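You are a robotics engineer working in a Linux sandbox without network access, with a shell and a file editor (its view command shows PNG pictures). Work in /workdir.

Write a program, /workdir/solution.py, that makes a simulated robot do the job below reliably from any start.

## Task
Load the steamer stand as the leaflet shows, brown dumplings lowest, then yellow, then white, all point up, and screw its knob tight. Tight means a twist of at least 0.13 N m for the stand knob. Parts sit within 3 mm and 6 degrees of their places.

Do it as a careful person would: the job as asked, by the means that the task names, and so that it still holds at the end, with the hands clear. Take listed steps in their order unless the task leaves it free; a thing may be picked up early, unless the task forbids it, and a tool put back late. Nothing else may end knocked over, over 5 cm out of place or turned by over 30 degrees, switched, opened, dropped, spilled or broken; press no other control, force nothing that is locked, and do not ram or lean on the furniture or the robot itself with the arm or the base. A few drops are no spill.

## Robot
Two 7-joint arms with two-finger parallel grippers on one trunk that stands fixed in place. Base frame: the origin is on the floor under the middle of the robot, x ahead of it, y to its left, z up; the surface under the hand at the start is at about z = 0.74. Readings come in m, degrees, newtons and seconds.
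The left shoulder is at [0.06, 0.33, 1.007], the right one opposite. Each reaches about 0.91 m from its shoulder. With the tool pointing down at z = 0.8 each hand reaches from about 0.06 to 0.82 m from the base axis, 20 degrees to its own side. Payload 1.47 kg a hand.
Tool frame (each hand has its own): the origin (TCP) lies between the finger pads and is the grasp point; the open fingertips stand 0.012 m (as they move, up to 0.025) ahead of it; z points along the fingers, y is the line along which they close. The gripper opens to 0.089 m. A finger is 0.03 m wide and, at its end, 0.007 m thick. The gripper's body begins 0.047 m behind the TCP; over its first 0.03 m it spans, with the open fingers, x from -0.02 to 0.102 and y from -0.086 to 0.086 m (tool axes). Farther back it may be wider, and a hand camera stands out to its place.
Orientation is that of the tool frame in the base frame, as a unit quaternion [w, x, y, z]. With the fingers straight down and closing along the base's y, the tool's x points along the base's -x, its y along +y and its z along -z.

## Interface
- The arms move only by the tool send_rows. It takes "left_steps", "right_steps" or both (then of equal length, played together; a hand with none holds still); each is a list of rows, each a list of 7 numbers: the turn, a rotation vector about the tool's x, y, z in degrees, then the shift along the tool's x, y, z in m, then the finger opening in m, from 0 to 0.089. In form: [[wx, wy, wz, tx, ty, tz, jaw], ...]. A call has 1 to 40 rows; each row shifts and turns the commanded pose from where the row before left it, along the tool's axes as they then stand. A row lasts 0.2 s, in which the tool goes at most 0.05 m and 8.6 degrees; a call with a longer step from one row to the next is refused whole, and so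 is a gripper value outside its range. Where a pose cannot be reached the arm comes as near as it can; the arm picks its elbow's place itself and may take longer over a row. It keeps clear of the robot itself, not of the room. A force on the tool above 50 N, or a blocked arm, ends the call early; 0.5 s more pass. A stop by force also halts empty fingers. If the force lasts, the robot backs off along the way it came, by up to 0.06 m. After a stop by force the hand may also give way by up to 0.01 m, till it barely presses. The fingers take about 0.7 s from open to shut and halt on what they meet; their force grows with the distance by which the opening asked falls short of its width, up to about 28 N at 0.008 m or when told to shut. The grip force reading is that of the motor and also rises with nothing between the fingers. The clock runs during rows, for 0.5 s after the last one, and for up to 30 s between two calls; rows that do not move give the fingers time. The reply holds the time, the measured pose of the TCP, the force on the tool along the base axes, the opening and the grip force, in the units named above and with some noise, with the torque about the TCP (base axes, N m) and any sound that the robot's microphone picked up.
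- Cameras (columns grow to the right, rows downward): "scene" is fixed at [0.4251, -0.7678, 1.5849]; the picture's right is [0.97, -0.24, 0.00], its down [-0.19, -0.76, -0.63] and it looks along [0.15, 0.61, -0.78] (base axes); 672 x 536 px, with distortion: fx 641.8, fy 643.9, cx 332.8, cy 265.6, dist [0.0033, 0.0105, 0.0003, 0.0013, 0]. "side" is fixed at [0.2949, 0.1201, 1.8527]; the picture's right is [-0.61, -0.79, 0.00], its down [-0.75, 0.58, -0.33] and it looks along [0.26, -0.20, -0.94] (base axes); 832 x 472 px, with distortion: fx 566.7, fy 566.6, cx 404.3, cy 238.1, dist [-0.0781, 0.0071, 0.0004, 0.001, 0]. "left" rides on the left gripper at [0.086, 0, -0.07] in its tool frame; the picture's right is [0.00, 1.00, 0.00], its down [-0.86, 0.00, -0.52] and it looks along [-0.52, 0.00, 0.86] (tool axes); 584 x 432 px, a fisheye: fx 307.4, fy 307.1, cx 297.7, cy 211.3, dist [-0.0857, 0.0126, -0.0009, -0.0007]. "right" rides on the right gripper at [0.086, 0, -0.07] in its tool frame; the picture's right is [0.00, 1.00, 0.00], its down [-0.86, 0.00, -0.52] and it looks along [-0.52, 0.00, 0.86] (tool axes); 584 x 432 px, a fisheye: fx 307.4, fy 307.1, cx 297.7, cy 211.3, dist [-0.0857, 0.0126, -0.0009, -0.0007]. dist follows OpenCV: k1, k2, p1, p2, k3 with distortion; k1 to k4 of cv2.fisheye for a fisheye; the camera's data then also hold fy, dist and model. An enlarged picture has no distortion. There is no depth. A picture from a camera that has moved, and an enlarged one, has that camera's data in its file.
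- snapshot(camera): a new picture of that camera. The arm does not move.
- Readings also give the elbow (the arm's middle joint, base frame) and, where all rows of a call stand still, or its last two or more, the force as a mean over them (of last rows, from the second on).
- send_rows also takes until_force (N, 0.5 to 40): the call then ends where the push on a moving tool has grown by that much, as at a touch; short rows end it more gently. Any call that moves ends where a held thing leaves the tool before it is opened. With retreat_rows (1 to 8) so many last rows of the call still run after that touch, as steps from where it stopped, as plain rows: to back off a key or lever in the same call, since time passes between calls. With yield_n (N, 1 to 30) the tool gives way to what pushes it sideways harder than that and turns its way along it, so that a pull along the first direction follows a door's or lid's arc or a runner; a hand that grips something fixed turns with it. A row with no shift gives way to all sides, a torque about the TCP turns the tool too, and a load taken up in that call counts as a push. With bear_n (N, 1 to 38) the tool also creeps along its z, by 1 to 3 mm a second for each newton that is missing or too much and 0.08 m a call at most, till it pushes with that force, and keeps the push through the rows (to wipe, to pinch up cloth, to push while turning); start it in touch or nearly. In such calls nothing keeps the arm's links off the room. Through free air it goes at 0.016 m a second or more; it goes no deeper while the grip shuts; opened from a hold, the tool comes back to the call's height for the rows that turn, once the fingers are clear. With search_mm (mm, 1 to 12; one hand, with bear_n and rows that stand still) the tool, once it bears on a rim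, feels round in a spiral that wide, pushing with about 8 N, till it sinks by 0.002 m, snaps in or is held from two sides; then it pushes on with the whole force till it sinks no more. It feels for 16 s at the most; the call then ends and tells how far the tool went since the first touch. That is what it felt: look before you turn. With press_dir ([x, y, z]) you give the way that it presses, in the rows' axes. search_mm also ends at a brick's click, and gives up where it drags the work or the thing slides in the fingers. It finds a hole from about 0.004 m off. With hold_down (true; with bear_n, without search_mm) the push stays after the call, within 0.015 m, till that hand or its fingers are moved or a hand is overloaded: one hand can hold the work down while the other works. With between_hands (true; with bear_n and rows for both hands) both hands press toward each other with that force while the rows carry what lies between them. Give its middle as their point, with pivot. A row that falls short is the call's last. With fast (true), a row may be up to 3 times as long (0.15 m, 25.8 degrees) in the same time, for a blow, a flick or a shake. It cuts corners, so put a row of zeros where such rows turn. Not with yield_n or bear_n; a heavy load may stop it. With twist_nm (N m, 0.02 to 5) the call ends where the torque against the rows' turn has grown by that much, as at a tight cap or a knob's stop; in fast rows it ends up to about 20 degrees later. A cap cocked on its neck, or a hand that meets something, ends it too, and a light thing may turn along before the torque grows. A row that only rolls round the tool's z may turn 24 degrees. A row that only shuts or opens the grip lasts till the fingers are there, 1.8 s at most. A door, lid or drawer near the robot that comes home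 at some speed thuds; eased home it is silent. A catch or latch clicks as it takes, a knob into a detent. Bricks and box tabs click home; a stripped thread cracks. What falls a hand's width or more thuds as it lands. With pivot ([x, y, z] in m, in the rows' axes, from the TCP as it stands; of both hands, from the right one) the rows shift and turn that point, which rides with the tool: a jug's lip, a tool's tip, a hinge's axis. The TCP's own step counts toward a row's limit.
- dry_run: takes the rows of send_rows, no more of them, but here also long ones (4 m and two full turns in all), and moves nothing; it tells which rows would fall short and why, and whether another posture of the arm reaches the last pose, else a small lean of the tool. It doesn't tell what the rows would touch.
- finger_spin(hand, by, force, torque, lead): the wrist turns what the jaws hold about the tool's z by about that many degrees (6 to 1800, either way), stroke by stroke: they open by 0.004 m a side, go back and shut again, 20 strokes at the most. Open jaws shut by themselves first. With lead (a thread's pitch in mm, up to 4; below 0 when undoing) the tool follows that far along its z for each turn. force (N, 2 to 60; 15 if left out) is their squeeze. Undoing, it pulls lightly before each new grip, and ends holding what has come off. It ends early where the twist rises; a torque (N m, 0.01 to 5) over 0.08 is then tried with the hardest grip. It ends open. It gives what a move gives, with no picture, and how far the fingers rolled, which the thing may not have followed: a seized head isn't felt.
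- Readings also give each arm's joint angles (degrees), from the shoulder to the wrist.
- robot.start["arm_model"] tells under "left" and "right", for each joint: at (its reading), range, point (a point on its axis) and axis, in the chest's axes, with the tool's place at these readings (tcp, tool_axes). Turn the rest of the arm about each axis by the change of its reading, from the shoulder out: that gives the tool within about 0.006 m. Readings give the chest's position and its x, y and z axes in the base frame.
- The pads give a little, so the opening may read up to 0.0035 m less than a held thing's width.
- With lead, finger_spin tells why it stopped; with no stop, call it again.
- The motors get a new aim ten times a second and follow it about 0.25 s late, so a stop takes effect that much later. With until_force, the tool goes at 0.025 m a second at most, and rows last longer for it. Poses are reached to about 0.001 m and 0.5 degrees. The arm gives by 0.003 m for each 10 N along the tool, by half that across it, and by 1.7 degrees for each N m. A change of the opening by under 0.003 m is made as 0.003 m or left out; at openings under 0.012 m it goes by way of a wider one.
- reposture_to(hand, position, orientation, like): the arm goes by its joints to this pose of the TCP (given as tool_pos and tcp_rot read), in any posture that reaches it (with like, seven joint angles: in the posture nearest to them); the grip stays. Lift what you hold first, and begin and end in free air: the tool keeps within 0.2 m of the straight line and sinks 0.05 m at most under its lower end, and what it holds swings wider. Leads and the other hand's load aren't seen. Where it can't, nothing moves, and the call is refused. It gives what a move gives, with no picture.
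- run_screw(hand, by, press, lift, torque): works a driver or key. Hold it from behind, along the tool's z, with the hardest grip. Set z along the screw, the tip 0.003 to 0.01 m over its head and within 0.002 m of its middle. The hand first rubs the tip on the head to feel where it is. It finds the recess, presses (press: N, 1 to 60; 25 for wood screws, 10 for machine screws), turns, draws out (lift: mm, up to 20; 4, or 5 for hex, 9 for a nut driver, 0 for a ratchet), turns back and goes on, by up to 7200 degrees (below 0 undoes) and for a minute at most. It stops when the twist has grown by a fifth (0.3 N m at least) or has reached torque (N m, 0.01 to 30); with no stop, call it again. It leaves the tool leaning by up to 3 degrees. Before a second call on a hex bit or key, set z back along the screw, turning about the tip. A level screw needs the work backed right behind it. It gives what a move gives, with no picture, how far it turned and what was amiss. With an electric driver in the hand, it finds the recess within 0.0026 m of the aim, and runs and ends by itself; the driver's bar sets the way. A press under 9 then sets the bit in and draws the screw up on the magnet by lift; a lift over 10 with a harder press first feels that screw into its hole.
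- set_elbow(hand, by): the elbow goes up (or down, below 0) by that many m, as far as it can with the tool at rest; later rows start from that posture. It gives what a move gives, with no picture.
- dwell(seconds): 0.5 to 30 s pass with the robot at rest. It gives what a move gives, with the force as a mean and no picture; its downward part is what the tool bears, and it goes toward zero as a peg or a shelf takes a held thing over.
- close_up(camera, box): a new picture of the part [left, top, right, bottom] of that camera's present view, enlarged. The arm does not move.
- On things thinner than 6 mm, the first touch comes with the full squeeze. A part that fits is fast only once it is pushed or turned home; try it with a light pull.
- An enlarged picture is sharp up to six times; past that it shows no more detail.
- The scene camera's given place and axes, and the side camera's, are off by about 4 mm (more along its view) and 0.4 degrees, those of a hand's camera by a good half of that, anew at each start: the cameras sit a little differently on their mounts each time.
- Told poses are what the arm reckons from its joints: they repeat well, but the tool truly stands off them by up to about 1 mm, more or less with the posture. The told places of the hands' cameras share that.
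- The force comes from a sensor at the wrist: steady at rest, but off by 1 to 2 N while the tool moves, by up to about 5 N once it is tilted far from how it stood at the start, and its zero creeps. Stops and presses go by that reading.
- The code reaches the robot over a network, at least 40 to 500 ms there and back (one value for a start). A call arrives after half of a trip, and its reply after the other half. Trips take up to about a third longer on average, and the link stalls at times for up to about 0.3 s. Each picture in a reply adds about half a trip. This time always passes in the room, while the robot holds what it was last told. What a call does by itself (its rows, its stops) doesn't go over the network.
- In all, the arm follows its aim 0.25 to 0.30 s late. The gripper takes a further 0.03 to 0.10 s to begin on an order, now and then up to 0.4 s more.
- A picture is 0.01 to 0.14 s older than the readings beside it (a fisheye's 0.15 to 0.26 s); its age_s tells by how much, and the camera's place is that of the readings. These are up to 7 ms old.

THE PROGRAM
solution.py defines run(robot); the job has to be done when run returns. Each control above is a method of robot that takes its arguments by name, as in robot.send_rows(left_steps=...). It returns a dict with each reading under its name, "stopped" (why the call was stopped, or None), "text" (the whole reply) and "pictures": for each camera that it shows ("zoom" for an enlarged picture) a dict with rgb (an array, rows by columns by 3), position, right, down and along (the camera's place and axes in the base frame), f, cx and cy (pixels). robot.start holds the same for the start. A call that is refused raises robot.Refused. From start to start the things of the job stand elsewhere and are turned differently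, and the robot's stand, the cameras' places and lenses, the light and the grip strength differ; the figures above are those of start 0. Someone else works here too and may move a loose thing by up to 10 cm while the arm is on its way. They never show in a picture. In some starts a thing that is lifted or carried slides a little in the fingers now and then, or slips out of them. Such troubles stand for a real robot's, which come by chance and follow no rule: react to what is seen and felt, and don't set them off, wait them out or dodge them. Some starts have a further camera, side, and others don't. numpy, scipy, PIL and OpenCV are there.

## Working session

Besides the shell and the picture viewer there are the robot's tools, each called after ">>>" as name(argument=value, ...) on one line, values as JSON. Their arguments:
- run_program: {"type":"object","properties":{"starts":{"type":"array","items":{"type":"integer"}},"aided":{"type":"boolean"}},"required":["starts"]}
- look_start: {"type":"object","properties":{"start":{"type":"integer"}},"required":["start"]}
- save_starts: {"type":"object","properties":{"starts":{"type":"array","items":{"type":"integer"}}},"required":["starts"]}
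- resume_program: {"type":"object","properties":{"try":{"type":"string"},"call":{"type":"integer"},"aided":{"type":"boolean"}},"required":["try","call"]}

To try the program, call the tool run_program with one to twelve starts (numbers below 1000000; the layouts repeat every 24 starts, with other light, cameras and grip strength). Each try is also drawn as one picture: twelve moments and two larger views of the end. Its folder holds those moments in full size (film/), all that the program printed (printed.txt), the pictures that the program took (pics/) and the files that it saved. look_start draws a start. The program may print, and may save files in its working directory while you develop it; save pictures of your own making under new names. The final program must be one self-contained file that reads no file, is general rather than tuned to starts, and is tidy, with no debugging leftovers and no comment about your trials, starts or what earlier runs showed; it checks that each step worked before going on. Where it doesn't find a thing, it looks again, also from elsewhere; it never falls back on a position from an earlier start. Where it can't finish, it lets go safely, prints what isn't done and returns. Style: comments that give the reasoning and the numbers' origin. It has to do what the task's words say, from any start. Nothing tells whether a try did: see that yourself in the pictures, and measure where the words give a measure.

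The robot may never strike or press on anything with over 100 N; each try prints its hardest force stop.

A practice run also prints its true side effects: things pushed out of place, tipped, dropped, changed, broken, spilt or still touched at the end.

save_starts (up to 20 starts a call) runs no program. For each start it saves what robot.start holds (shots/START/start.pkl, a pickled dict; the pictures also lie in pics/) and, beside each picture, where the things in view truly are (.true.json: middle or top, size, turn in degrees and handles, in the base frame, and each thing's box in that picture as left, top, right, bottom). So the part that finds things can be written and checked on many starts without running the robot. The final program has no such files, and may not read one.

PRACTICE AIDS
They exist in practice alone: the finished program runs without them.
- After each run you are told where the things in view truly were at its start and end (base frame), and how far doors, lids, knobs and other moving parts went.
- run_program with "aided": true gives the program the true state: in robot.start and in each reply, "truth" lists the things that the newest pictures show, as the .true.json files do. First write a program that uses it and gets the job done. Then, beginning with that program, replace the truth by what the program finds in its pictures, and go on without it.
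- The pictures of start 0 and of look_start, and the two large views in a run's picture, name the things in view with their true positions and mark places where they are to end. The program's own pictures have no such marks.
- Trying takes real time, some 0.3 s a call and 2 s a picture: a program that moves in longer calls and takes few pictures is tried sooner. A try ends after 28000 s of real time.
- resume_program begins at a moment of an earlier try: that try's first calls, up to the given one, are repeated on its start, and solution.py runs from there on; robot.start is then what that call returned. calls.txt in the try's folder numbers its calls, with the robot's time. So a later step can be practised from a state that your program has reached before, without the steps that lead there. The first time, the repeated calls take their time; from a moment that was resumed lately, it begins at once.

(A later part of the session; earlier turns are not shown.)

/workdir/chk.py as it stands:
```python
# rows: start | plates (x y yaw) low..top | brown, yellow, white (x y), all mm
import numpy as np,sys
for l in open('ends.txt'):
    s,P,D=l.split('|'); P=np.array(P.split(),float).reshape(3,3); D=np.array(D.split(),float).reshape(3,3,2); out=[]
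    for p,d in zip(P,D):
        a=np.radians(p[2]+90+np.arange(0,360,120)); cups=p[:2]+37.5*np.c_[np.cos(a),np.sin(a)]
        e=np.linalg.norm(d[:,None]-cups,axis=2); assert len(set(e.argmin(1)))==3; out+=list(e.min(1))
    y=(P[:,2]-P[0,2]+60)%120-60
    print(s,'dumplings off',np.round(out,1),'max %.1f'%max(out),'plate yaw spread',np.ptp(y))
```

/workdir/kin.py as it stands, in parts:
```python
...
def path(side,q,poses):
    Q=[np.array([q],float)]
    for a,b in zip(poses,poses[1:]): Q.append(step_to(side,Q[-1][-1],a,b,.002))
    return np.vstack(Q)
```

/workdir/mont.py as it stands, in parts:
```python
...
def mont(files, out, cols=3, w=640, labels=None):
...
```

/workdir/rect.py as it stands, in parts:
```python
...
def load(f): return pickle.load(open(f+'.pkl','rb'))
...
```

View /workdir/runs/054_start69/film.png

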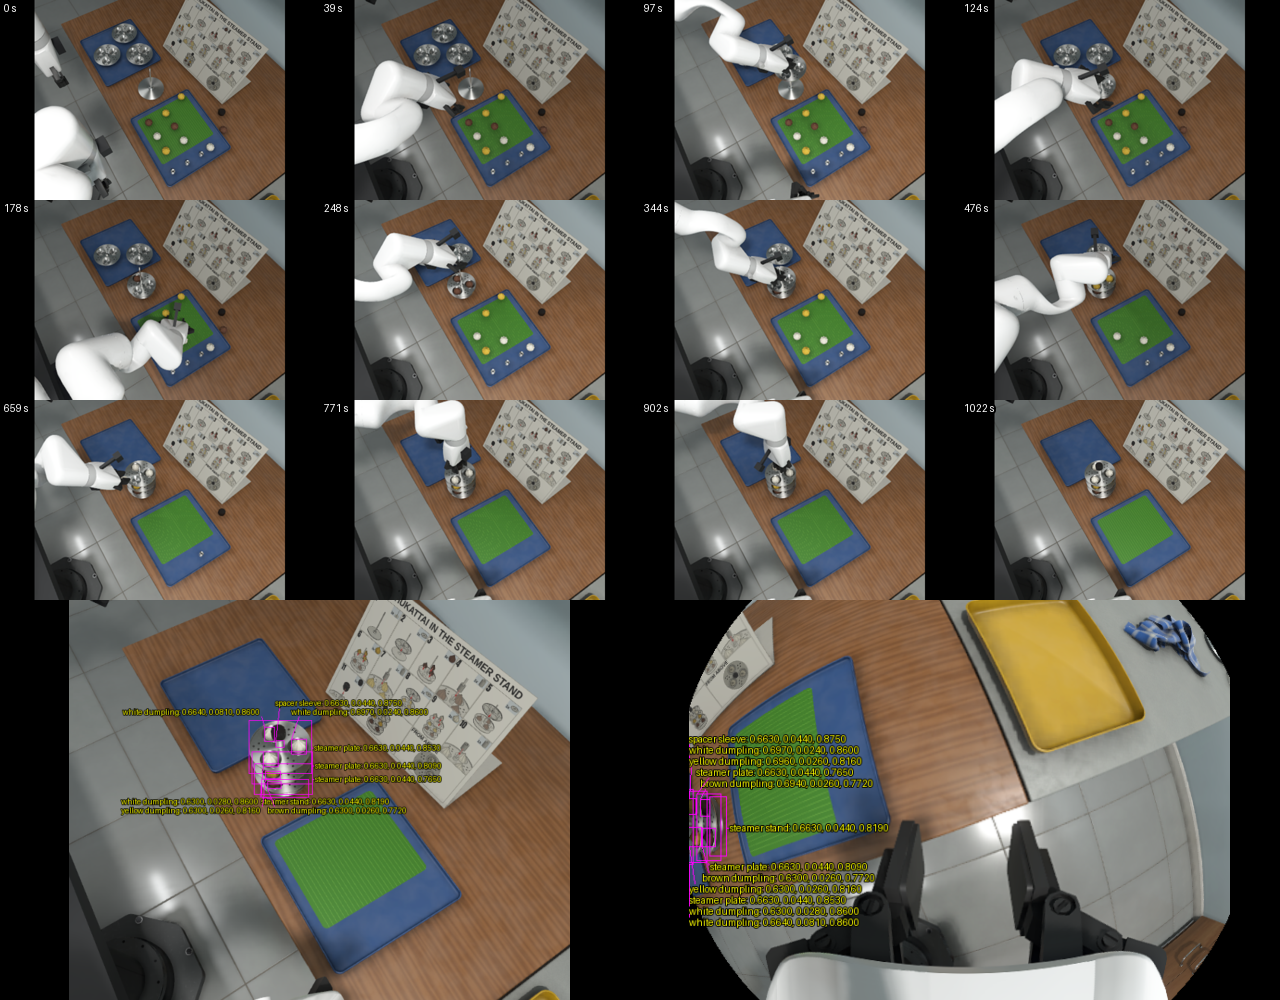

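>>> run_program(starts=[117,98,100,103,111])

```text
start 117: the program ran to its end; ended at 1127 s after 729 calls; force stops 0; side effects: none; picture: runs/055_start117/film.png
truly, at the start (base frame, m): steamer stand middle [0.695, 0.014, 0.819], turned -92.0 degrees; steamer plate middle [0.607, 0.284, 0.755], turned -90.0 degrees; brown dumpling middle [0.598, -0.128, 0.759], turned 88.0 degrees; brown dumpling middle [0.68, -0.201, 0.759], turned 128.0 degrees; brown dumpling middle [0.845, -0.322, 0.755], turned 173.0 degrees; spacer sleeve middle [0.571, -0.35, 0.755], turned 88.0 degrees; steamer plate middle [0.746, 0.363, 0.755], turned -90.0 degrees; yellow dumpling middle [0.683, -0.131, 0.759], turned 97.0 degrees; yellow dumpling middle [0.785, -0.1, 0.759], turned -138.0 degrees; yellow dumpling middle [0.593, -0.268, 0.759], turned 177.0 degrees; spacer sleeve middle [0.637, -0.352, 0.755], turned 88.0 degrees; steamer plate middle [0.744, 0.203, 0.755], turned -90.0 degrees; white dumpling middle [0.752, -0.351, 0.759], turned 167.0 degrees; white dumpling middle [0.596, -0.198, 0.759], turned 146.0 degrees; white dumpling middle [0.678, -0.271, 0.759], turned -174.0 degrees; spacer sleeve middle [0.703, -0.354, 0.755], turned 88.0 degrees
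truly, at the end (base frame, m): steamer stand middle [0.662, 0.042, 0.819], turned -92.0 degrees; steamer plate middle [0.663, 0.042, 0.809], turned -125.0 degrees; brown dumpling middle [0.666, 0.082, 0.772], turned 65.0 degrees; brown dumpling middle [0.692, 0.021, 0.772], turned -176.0 degrees; brown dumpling middle [0.629, 0.025, 0.772], turned 175.0 degrees; spacer sleeve middle [0.662, 0.042, 0.787], turned 112.0 degrees; steamer plate middle [0.662, 0.043, 0.765], turned -124.0 degrees; yellow dumpling middle [0.666, 0.08, 0.816], turned 74.0 degrees; yellow dumpling middle [0.629, 0.027, 0.816], turned -148.0 degrees; yellow dumpling middle [0.693, 0.021, 0.816], turned -132.0 degrees; spacer sleeve middle [0.662, 0.043, 0.831], turned 116.0 degrees; steamer plate middle [0.663, 0.042, 0.853], turned -125.0 degrees; white dumpling middle [0.629, 0.026, 0.86], turned -178.0 degrees; white dumpling middle [0.693, 0.021, 0.86], turned 174.0 degrees; white dumpling middle [0.667, 0.08, 0.86], turned 173.0 degrees; spacer sleeve middle [0.663, 0.043, 0.875], turned 115.0 degrees
Looking again: a brown dumpling does not sit right.
The stand is loaded and its knob is tight.

start 98: the program ran to its end; ended at 1161 s after 651 calls; force stops 0; side effects: none; picture: runs/055_start98/film.png
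truly, at the start (base frame, m): steamer stand middle [0.664, 0.071, 0.819], turned -93.0 degrees; steamer plate middle [0.572, 0.327, 0.755], turned -79.0 degrees; brown dumpling middle [0.544, -0.089, 0.759], turned 91.0 degrees; brown dumpling middle [0.63, -0.158, 0.759], turned 131.0 degrees; brown dumpling middle [0.859, -0.194, 0.755], turned 105.0 degrees; spacer sleeve middle [0.527, -0.312, 0.755], turned 91.0 degrees; steamer plate middle [0.693, 0.431, 0.755], turned -79.0 degrees; yellow dumpling middle [0.629, -0.088, 0.759], turned 100.0 degrees; yellow dumpling middle [0.697, -0.238, 0.759], turned 63.0 degrees; yellow dumpling middle [0.546, -0.229, 0.759], turned 180.0 degrees; spacer sleeve middle [0.593, -0.311, 0.755], turned 91.0 degrees; steamer plate middle [0.722, 0.274, 0.755], turned -79.0 degrees; white dumpling middle [0.714, -0.086, 0.759], turned 109.0 degrees; white dumpling middle [0.545, -0.159, 0.759], turned 149.0 degrees; white dumpling middle [0.631, -0.228, 0.759], turned -171.0 degrees; spacer sleeve middle [0.659, -0.31, 0.755], turned 91.0 degrees
truly, at the end (base frame, m): steamer stand middle [0.664, 0.07, 0.819], turned -101.0 degrees; steamer plate middle [0.664, 0.069, 0.809], turned -125.0 degrees; brown dumpling middle [0.668, 0.106, 0.772], turned 61.0 degrees; brown dumpling middle [0.694, 0.048, 0.772], turned 172.0 degrees; brown dumpling middle [0.63, 0.054, 0.772], turned 114.0 degrees; spacer sleeve middle [0.664, 0.07, 0.787], turned 108.0 degrees; steamer plate middle [0.664, 0.069, 0.765], turned -125.0 degrees; yellow dumpling middle [0.694, 0.047, 0.816], turned 130.0 degrees; yellow dumpling middle [0.668, 0.106, 0.816], turned 52.0 degrees; yellow dumpling middle [0.63, 0.053, 0.816], turned 177.0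 degrees; spacer sleeve middle [0.664, 0.07, 0.831], turned 107.0 degrees; steamer plate middle [0.664, 0.07, 0.853], turned -126.0 degrees; white dumpling middle [0.694, 0.047, 0.86], turned 144.0 degrees; white dumpling middle [0.63, 0.055, 0.86], turned 146.0 degrees; white dumpling middle [0.668, 0.107, 0.86], turned 175.0 degrees; spacer sleeve middle [0.664, 0.07, 0.875], turned 107.0 degrees
The stand is loaded and its knob is tight.

start 100: the program ran to its end; ended at 1097 s after 731 calls; force stops 0; side effects: none; picture: runs/055_start100/film.png
truly, at the start (base frame, m): steamer stand middle [0.61, 0.127, 0.819], turned -74.0 degrees; steamer plate middle [0.536, 0.417, 0.755], turned -91.0 degrees; brown dumpling middle [0.488, -0.031, 0.759], turned 89.0 degrees; brown dumpling middle [0.571, -0.103, 0.759], turned 129.0 degrees; brown dumpling middle [0.687, -0.225, 0.759], turned 109.0 degrees; spacer sleeve middle [0.462, -0.253, 0.755], turned 89.0 degrees; steamer plate middle [0.675, 0.494, 0.755], turned -91.0 degrees; yellow dumpling middle [0.573, -0.033, 0.759], turned 98.0 degrees; yellow dumpling middle [0.756, -0.054, 0.755], turned -80.0 degrees; yellow dumpling middle [0.484, -0.171, 0.759], turned 178.0 degrees; spacer sleeve middle [0.528, -0.255, 0.755], turned 89.0 degrees; steamer plate middle [0.673, 0.334, 0.755], turned -91.0 degrees; white dumpling middle [0.695, -0.084, 0.759], turned 164.0 degrees; white dumpling middle [0.486, -0.101, 0.759], turned 147.0 degrees; white dumpling middle [0.569, -0.173, 0.759], turned -173.0 degrees; spacer sleeve middle [0.594, -0.257, 0.755], turned 89.0 degrees
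truly, at the end (base frame, m): steamer stand middle [0.608, 0.126, 0.819], turned -79.0 degrees; steamer plate middle [0.609, 0.126, 0.809], turned -116.0 degrees; brown dumpling middle [0.641, 0.11, 0.772], turned 116.0 degrees; brown dumpling middle [0.578, 0.105, 0.772], turned 136.0 degrees; brown dumpling middle [0.606, 0.163, 0.772], turned 108.0 degrees; spacer sleeve middle [0.609, 0.126, 0.875], turned 127.0 degrees; steamer plate middle [0.609, 0.126, 0.853], turned -117.0 degrees; yellow dumpling middle [0.606, 0.164, 0.816], turned 72.0 degrees; yellow dumpling middle [0.578, 0.106, 0.816], turned -81.0 degrees; yellow dumpling middle [0.643, 0.109, 0.816], turned -142.0 degrees; spacer sleeve middle [0.609, 0.126, 0.787], turned 110.0 degrees; steamer plate middle [0.608, 0.126, 0.765], turned -116.0 degrees; white dumpling middle [0.608, 0.164, 0.86], turned 144.0 degrees; white dumpling middle [0.579, 0.106, 0.86], turned 149.0 degrees; white dumpling middle [0.642, 0.109, 0.86], turned -128.0 degrees; spacer sleeve middle [0.609, 0.126, 0.831], turned 110.0 degrees
Looking again: the yellow dumpling is not seen in the fingers.
Looking again: it found no way there; nothing moved.
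Looking again: it found no way there; nothing moved.
Looking again: it found no way there; nothing moved.
The stand is loaded and its knob is tight.

start 103: the program ran to its end; ended at 1159 s after 690 calls; force stops 0; side effects: none; picture: runs/055_start103/film.png
truly, at the start (base frame, m): steamer stand middle [0.557, 0.131, 0.819], turned -167.0 degrees; steamer plate middle [0.516, 0.388, 0.755], turned -92.0 degrees; brown dumpling middle [0.491, -0.02, 0.759], turned 90.0 degrees; brown dumpling middle [0.575, -0.09, 0.759], turned 130.0 degrees; brown dumpling middle [0.783, -0.238, 0.755], turned -70.0 degrees; spacer sleeve middle [0.47, -0.242, 0.755], turned 90.0 degrees; steamer plate middle [0.657, 0.464, 0.755], turned -92.0 degrees; yellow dumpling middle [0.576, -0.02, 0.759], turned 99.0 degrees; yellow dumpling middle [0.741, -0.124, 0.755], turned -102.0 degrees; yellow dumpling middle [0.49, -0.16, 0.759], turned 179.0 degrees; spacer sleeve middle [0.536, -0.243, 0.755], turned 90.0 degrees; steamer plate middle [0.652, 0.304, 0.755], turned -92.0 degrees; white dumpling middle [0.644, -0.066, 0.759], turned -69.0 degrees; white dumpling middle [0.49, -0.09, 0.759], turned 148.0 degrees; white dumpling middle [0.575, -0.16, 0.759], turned -172.0 degrees; spacer sleeve middle [0.602, -0.243, 0.755], turned 90.0 degrees
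truly, at the end (base frame, m): steamer stand middle [0.559, 0.134, 0.819], turned -168.0 degrees; steamer plate middle [0.56, 0.133, 0.809], turned -109.0 degrees; brown dumpling middle [0.552, 0.17, 0.772], turned 65.0 degrees; brown dumpling middle [0.595, 0.122, 0.772], turned -179.0 degrees; brown dumpling middle [0.531, 0.109, 0.772], turned -29.0 degrees; spacer sleeve middle [0.559, 0.134, 0.831], turned 138.0 degrees; steamer plate middle [0.559, 0.134, 0.853], turned -109.0 degrees; yellow dumpling middle [0.554, 0.17, 0.816], turned 78.0 degrees; yellow dumpling middle [0.532, 0.108, 0.816], turned -89.0 degrees; yellow dumpling middle [0.595, 0.121, 0.816], turned -127.0 degrees; spacer sleeve middle [0.559, 0.134, 0.787], turned 116.0 degrees; steamer plate middle [0.559, 0.134, 0.765], turned -109.0 degrees; white dumpling middle [0.594, 0.121, 0.86], turned -13.0 degrees; white dumpling middle [0.531, 0.11, 0.86], turned 155.0 degrees; white dumpling middle [0.554, 0.171, 0.86], turned 179.0 degrees; spacer sleeve middle [0.559, 0.134, 0.875], turned 124.0 degrees
Looking again: the yellow dumpling is not seen in the fingers.
The stand is loaded and its knob is tight.

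start 111: the program ran to its end; ended at 1034 s after 685 calls; force stops 0; side effects: none; picture: runs/055_start111/film.png
truly, at the start (base frame, m): steamer stand middle [0.65, 0.143, 0.819], turned -64.0 degrees; steamer plate middle [0.6, 0.431, 0.755], turned -93.0 degrees; brown dumpling middle [0.547, -0.026, 0.759], turned 89.0 degrees; brown dumpling middle [0.63, -0.098, 0.759], turned 129.0 degrees; brown dumpling middle [0.703, -0.22, 0.759], turned -66.0 degrees; spacer sleeve middle [0.521, -0.248, 0.755], turned 89.0 degrees; steamer plate middle [0.742, 0.505, 0.755], turned -93.0 degrees; yellow dumpling middle [0.631, -0.028, 0.759], turned 98.0 degrees; yellow dumpling middle [0.75, -0.141, 0.759], turned 109.0 degrees; yellow dumpling middle [0.543, -0.166, 0.759], turned 178.0 degrees; spacer sleeve middle [0.587, -0.25, 0.755], turned 89.0 degrees; steamer plate middle [0.734, 0.345, 0.755], turned -93.0 degrees; white dumpling middle [0.821, -0.252, 0.755], turned 96.0 degrees; white dumpling middle [0.545, -0.096, 0.759], turned 147.0 degrees; white dumpling middle [0.628, -0.168, 0.759], turned -173.0 degrees; spacer sleeve middle [0.653, -0.251, 0.755], turned 89.0 degrees
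truly, at the end (base frame, m): steamer stand middle [0.651, 0.14, 0.819], turned -72.0 degrees; steamer plate middle [0.651, 0.14, 0.809], turned -119.0 degrees; brown dumpling middle [0.65, 0.178, 0.772], turned 85.0 degrees; brown dumpling middle [0.618, 0.122, 0.772], turned 147.0 degrees; brown dumpling middle [0.683, 0.124, 0.772], turned -47.0 degrees; spacer sleeve middle [0.651, 0.14, 0.787], turned 113.0 degrees; steamer plate middle [0.651, 0.141, 0.853], turned -119.0 degrees; yellow dumpling middle [0.685, 0.122, 0.816], turned 97.0 degrees; yellow dumpling middle [0.65, 0.177, 0.816], turned 107.0 degrees; yellow dumpling middle [0.62, 0.122, 0.816], turned -175.0 degrees; spacer sleeve middle [0.651, 0.141, 0.831], turned 105.0 degrees; steamer plate middle [0.651, 0.141, 0.765], turned -118.0 degrees; white dumpling middle [0.649, 0.18, 0.86], turned 127.0 degrees; white dumpling middle [0.683, 0.123, 0.86], turned 155.0 degrees; white dumpling middle [0.618, 0.123, 0.86], turned -165.0 degrees; spacer sleeve middle [0.651, 0.141, 0.875], turned 106.0 degrees
Looking again: the brown dumpling is not where it was seen.
The stand is loaded and its knob is tight.
```

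```bash
cd /workdir && cat >> ends.txt <<'EOF'
117|662 43 -124 663 42 -125 663 42 -125|666 82 692 21 629 25 666 80 629 27 693 21 629 26 693 21 667 80
98|664 69 -125 664 69 -125 664 70 -126|668 106 694 48 630 54 694 47 668 106 630 53 694 47 630 55 668 107
100|608 126 -116 609 126 -116 609 126 -117|641 110 578 105 606 163 606 164 578 106 643 109 608 164 579 106 642 109
103|559 134 -109 560 133 -109 559 134 -109|552 170 595 122 531 109 554 170 532 108 595 121 594 121 531 110 554 171
111|651 141 -118 651 140 -119 651 141 -119|650 178 618 122 683 124 685 122 650 177 620 122 649 180 683 123 618 123
EOF
python3 chk.py; cmp solution.py old/final12.py && cmp solution.py runs/055_start111/solution.py && echo same file; for d in runs/054_* runs/055_*; do echo "== $d: $(tr '\n' ' ' < $d/printed.txt)"; done; head -5 runs/055_start100/calls.txt; grep -c . runs/055_start100/calls.txt; ls runs/055_start100/pics | head -5; ls runs/055_start100/pics | wc -l; cat mont.py
```

```text
69 dumplings off [1.4 2.  0.4 0.8 0.4 2.2 1.6 2.2 0.6] max 2.2 plate yaw spread 0.0
110 dumplings off [0.9 1.1 0.6 0.3 0.8 1.2 0.3 0.8 0.3] max 1.2 plate yaw spread 1.0
109 dumplings off [0.9 0.7 0.6 0.7 0.9 1.  2.7 1.7 0.9] max 2.7 plate yaw spread 0.0
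107 dumplings off [1.9 1.5 0.6 1.  0.7 0.8 0.6 1.6 1.6] max 1.9 plate yaw spread 1.0
105 dumplings off [1.4 0.8 0.6 1.9 1.5 1.3 2.7 2.2 2.6] max 2.7 plate yaw spread 1.0
117 dumplings off [2.1 1.5 1.7 0.7 0.8 0.9 0.2 0.9 1. ] max 2.1 plate yaw spread 1.0
98 dumplings off [0.8 0.9 0.8 0.9 0.8 0.2 1.  0.4 0.3] max 1.0 plate yaw spread 1.0
100 dumplings off [0.8 1.1 0.7 0.7 1.  0.6 1.1 1.5 0.4] max 1.5 plate yaw spread 1.0
103 dumplings off [0.8 0.6 0.5 1.2 0.5 0.5 0.9 0.7 2.2] max 2.2 plate yaw spread 0.0
111 dumplings off [0.6 1.5 1.3 1.2 0.6 1.7 2.  0.8 1.6] max 2.0 plate yaw spread 1.0
same file
== runs/054_start105: Looking again: the brown dumpling is not where it was seen. The stand is loaded and its knob is tight. 
== runs/054_start107: Looking again: the fingers did not get hold of the plate. Looking again: the rod is not where it was. The stand is loaded and its knob is tight. 
== runs/054_start109: Looking again: a white dumpling does not sit right. The stand is loaded and its knob is tight. 
== runs/054_start110: Looking again: the sleeve is not seen in the fingers. The stand is loaded and its knob is tight. 
== runs/054_start69: The stand is loaded and its knob is tight. 
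== runs/055_start100: Looking again: the yellow dumpling is not seen in the fingers. Looking again: it found no way there; nothing moved. Looking again: it found no way there; nothing moved. Looking again: it found no way there; nothing moved. The stand is loaded and its knob is tight. 
== runs/055_start103: Looking again: the yellow dumpling is not seen in the fingers. The stand is loaded and its knob is tight. 
== runs/055_start111: Looking again: the brown dumpling is not where it was seen. The stand is loaded and its knob is tight. 
== runs/055_start117: Looking again: a brown dumpling does not sit right. The stand is loaded and its knob is tight. 
== runs/055_start98: The stand is loaded and its knob is tight. 
1 3.9 s reposture_to
2 7.5 s reposture_to
3 8.2 s reposture_to
4 8.3 s dry_run
5 10.5 s send_rows
728
000_left.json
000_left.png
000_right.json
000_right.png
000_scene.json
230
import sys
from PIL import Image, ImageDraw
def mont(files, out, cols=3, w=640, labels=None):
    ims=[Image.open(f).convert('RGB') if isinstance(f,str) else Image.fromarray(f) for f in files]
    ims=[i.resize((w,int(i.height*w/i.width)),Image.LANCZOS) for i in ims]
    h=max(i.height for i in ims); rows=(len(ims)+cols-1)//cols
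    M=Image.new('RGB',(w*cols,h*rows))
    for k,i in enumerate(ims):
        M.paste(i,((k%cols)*w,(k//cols)*h))
        ImageDraw.Draw(M).text(((k%cols)*w+4,(k//cols)*h+4),str(labels[k] if labels else (files[k] if isinstance(files[k],str) else k)),fill=(255,0,255))
    M.save(out)
if __name__=='__main__':
    mont(sys.argv[4:],sys.argv[1],int(sys.argv[2]),int(sys.argv[3]))
```

View /workdir/runs/055_start100/film.png

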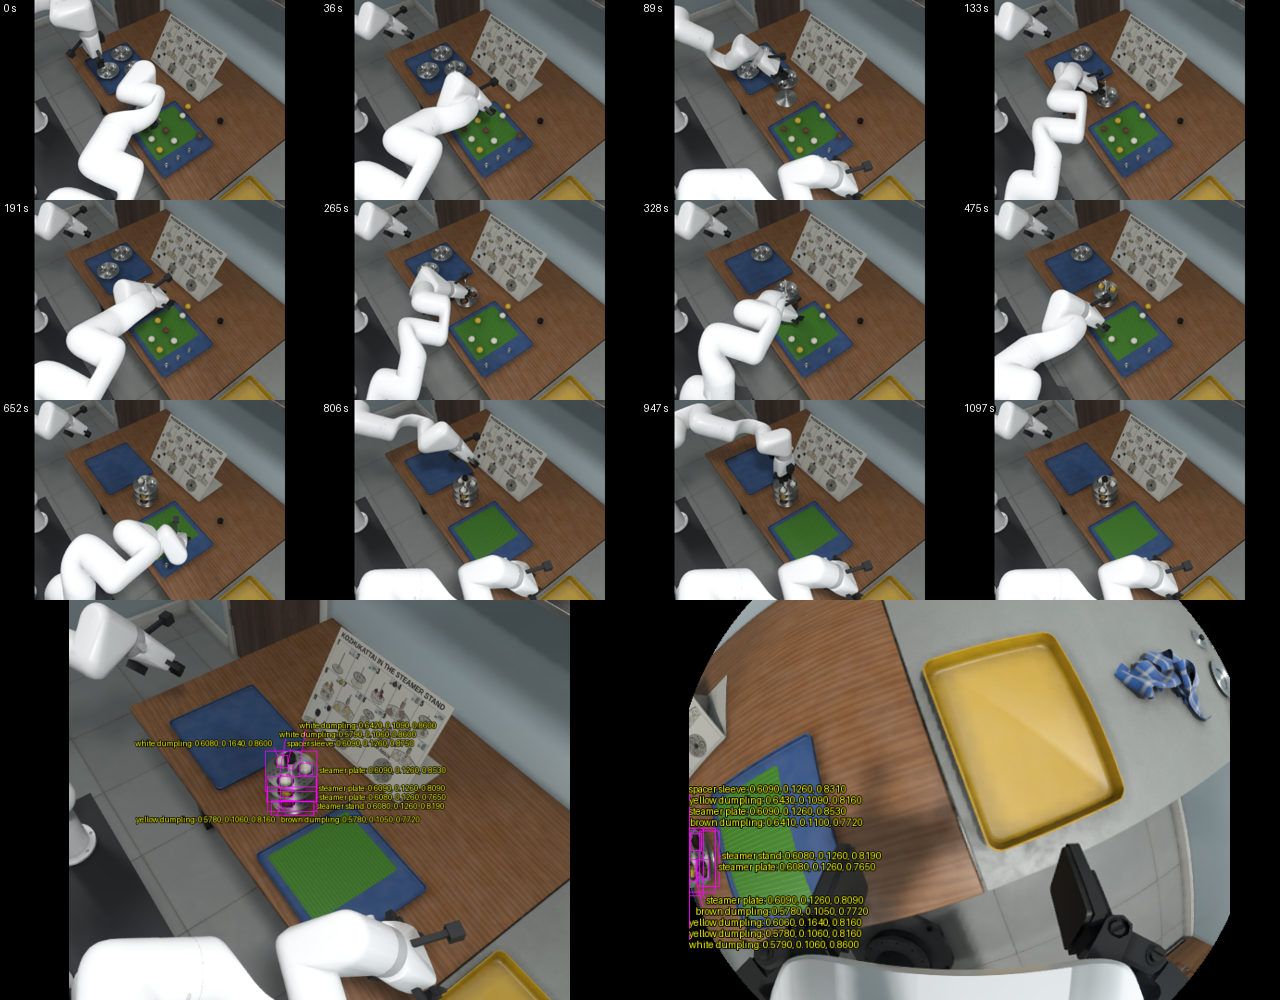

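```bash
cd /workdir && cat > t50.py <<'EOF'
import glob,json,os,sys,numpy as np
from mont import mont
out=[];lab=[]
for run in ('055_start100','055_start103','054_start110','054_start109','055_start117'):
    fs=sorted(glob.glob(f'runs/{run}/pics/*zoom*.json'))
    P=[json.load(open(f)) for f in fs]
    key=[k for k in P[0] if 'pos' in k][0]
    z=np.array([p[key] for p in P]); a=np.array([p['along'] for p in P])
    # a survey view: high camera
    hi=z[:,2]>1.085
    firsts=[i for i in range(11,len(fs)-4) if hi[i:i+4].all() and not hi[i-1]]
    print(run,len(fs),[os.path.basename(fs[i]) for i in firsts])
    if firsts:
        i=firsts[0]
        for j in (i-2,i-1): out.append(fs[j][:-5]+'.png'); lab.append(run[4:]+' '+os.path.basename(fs[j]))
mont(out,'m1.png',4,380,lab)
EOF
python3 t50.py
```

```text
055_start100 111 ['319_zoom.json', '597_zoom.json']
055_start103 101 ['319_zoom.json']
054_start110 100 ['195_zoom.json']
054_start109 101 ['421_zoom.json']
055_start117 109 ['133_zoom.json']
```

View /workdir/m1.png

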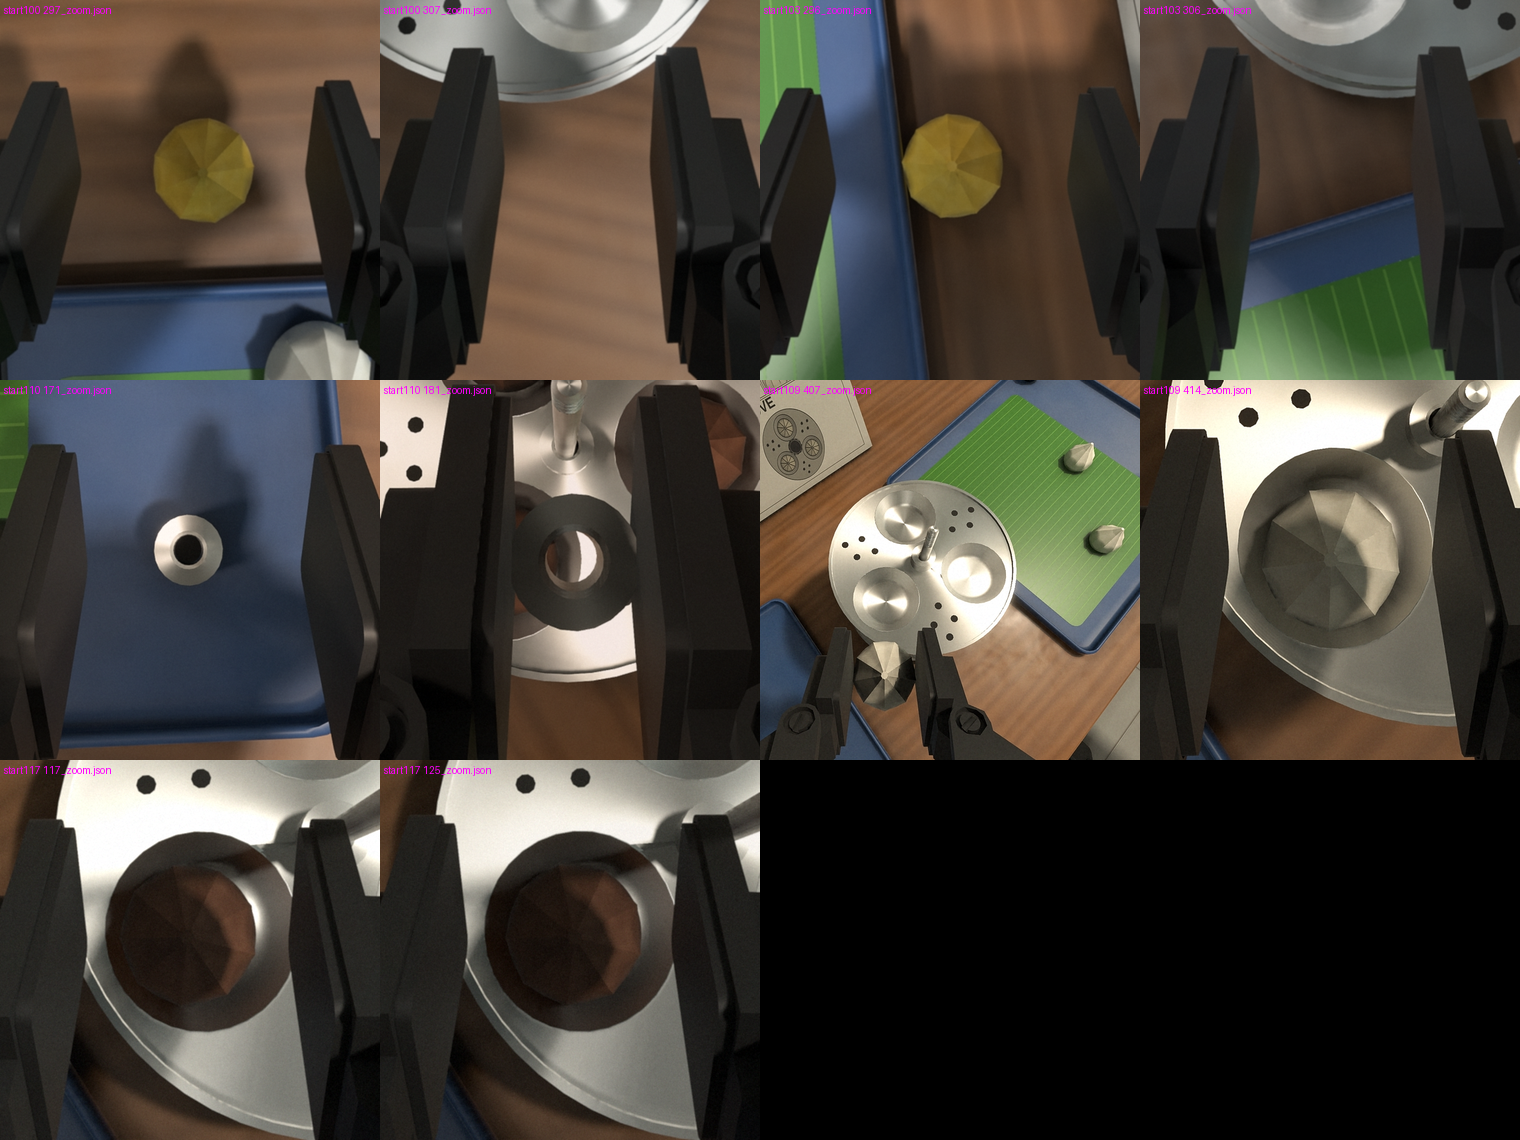

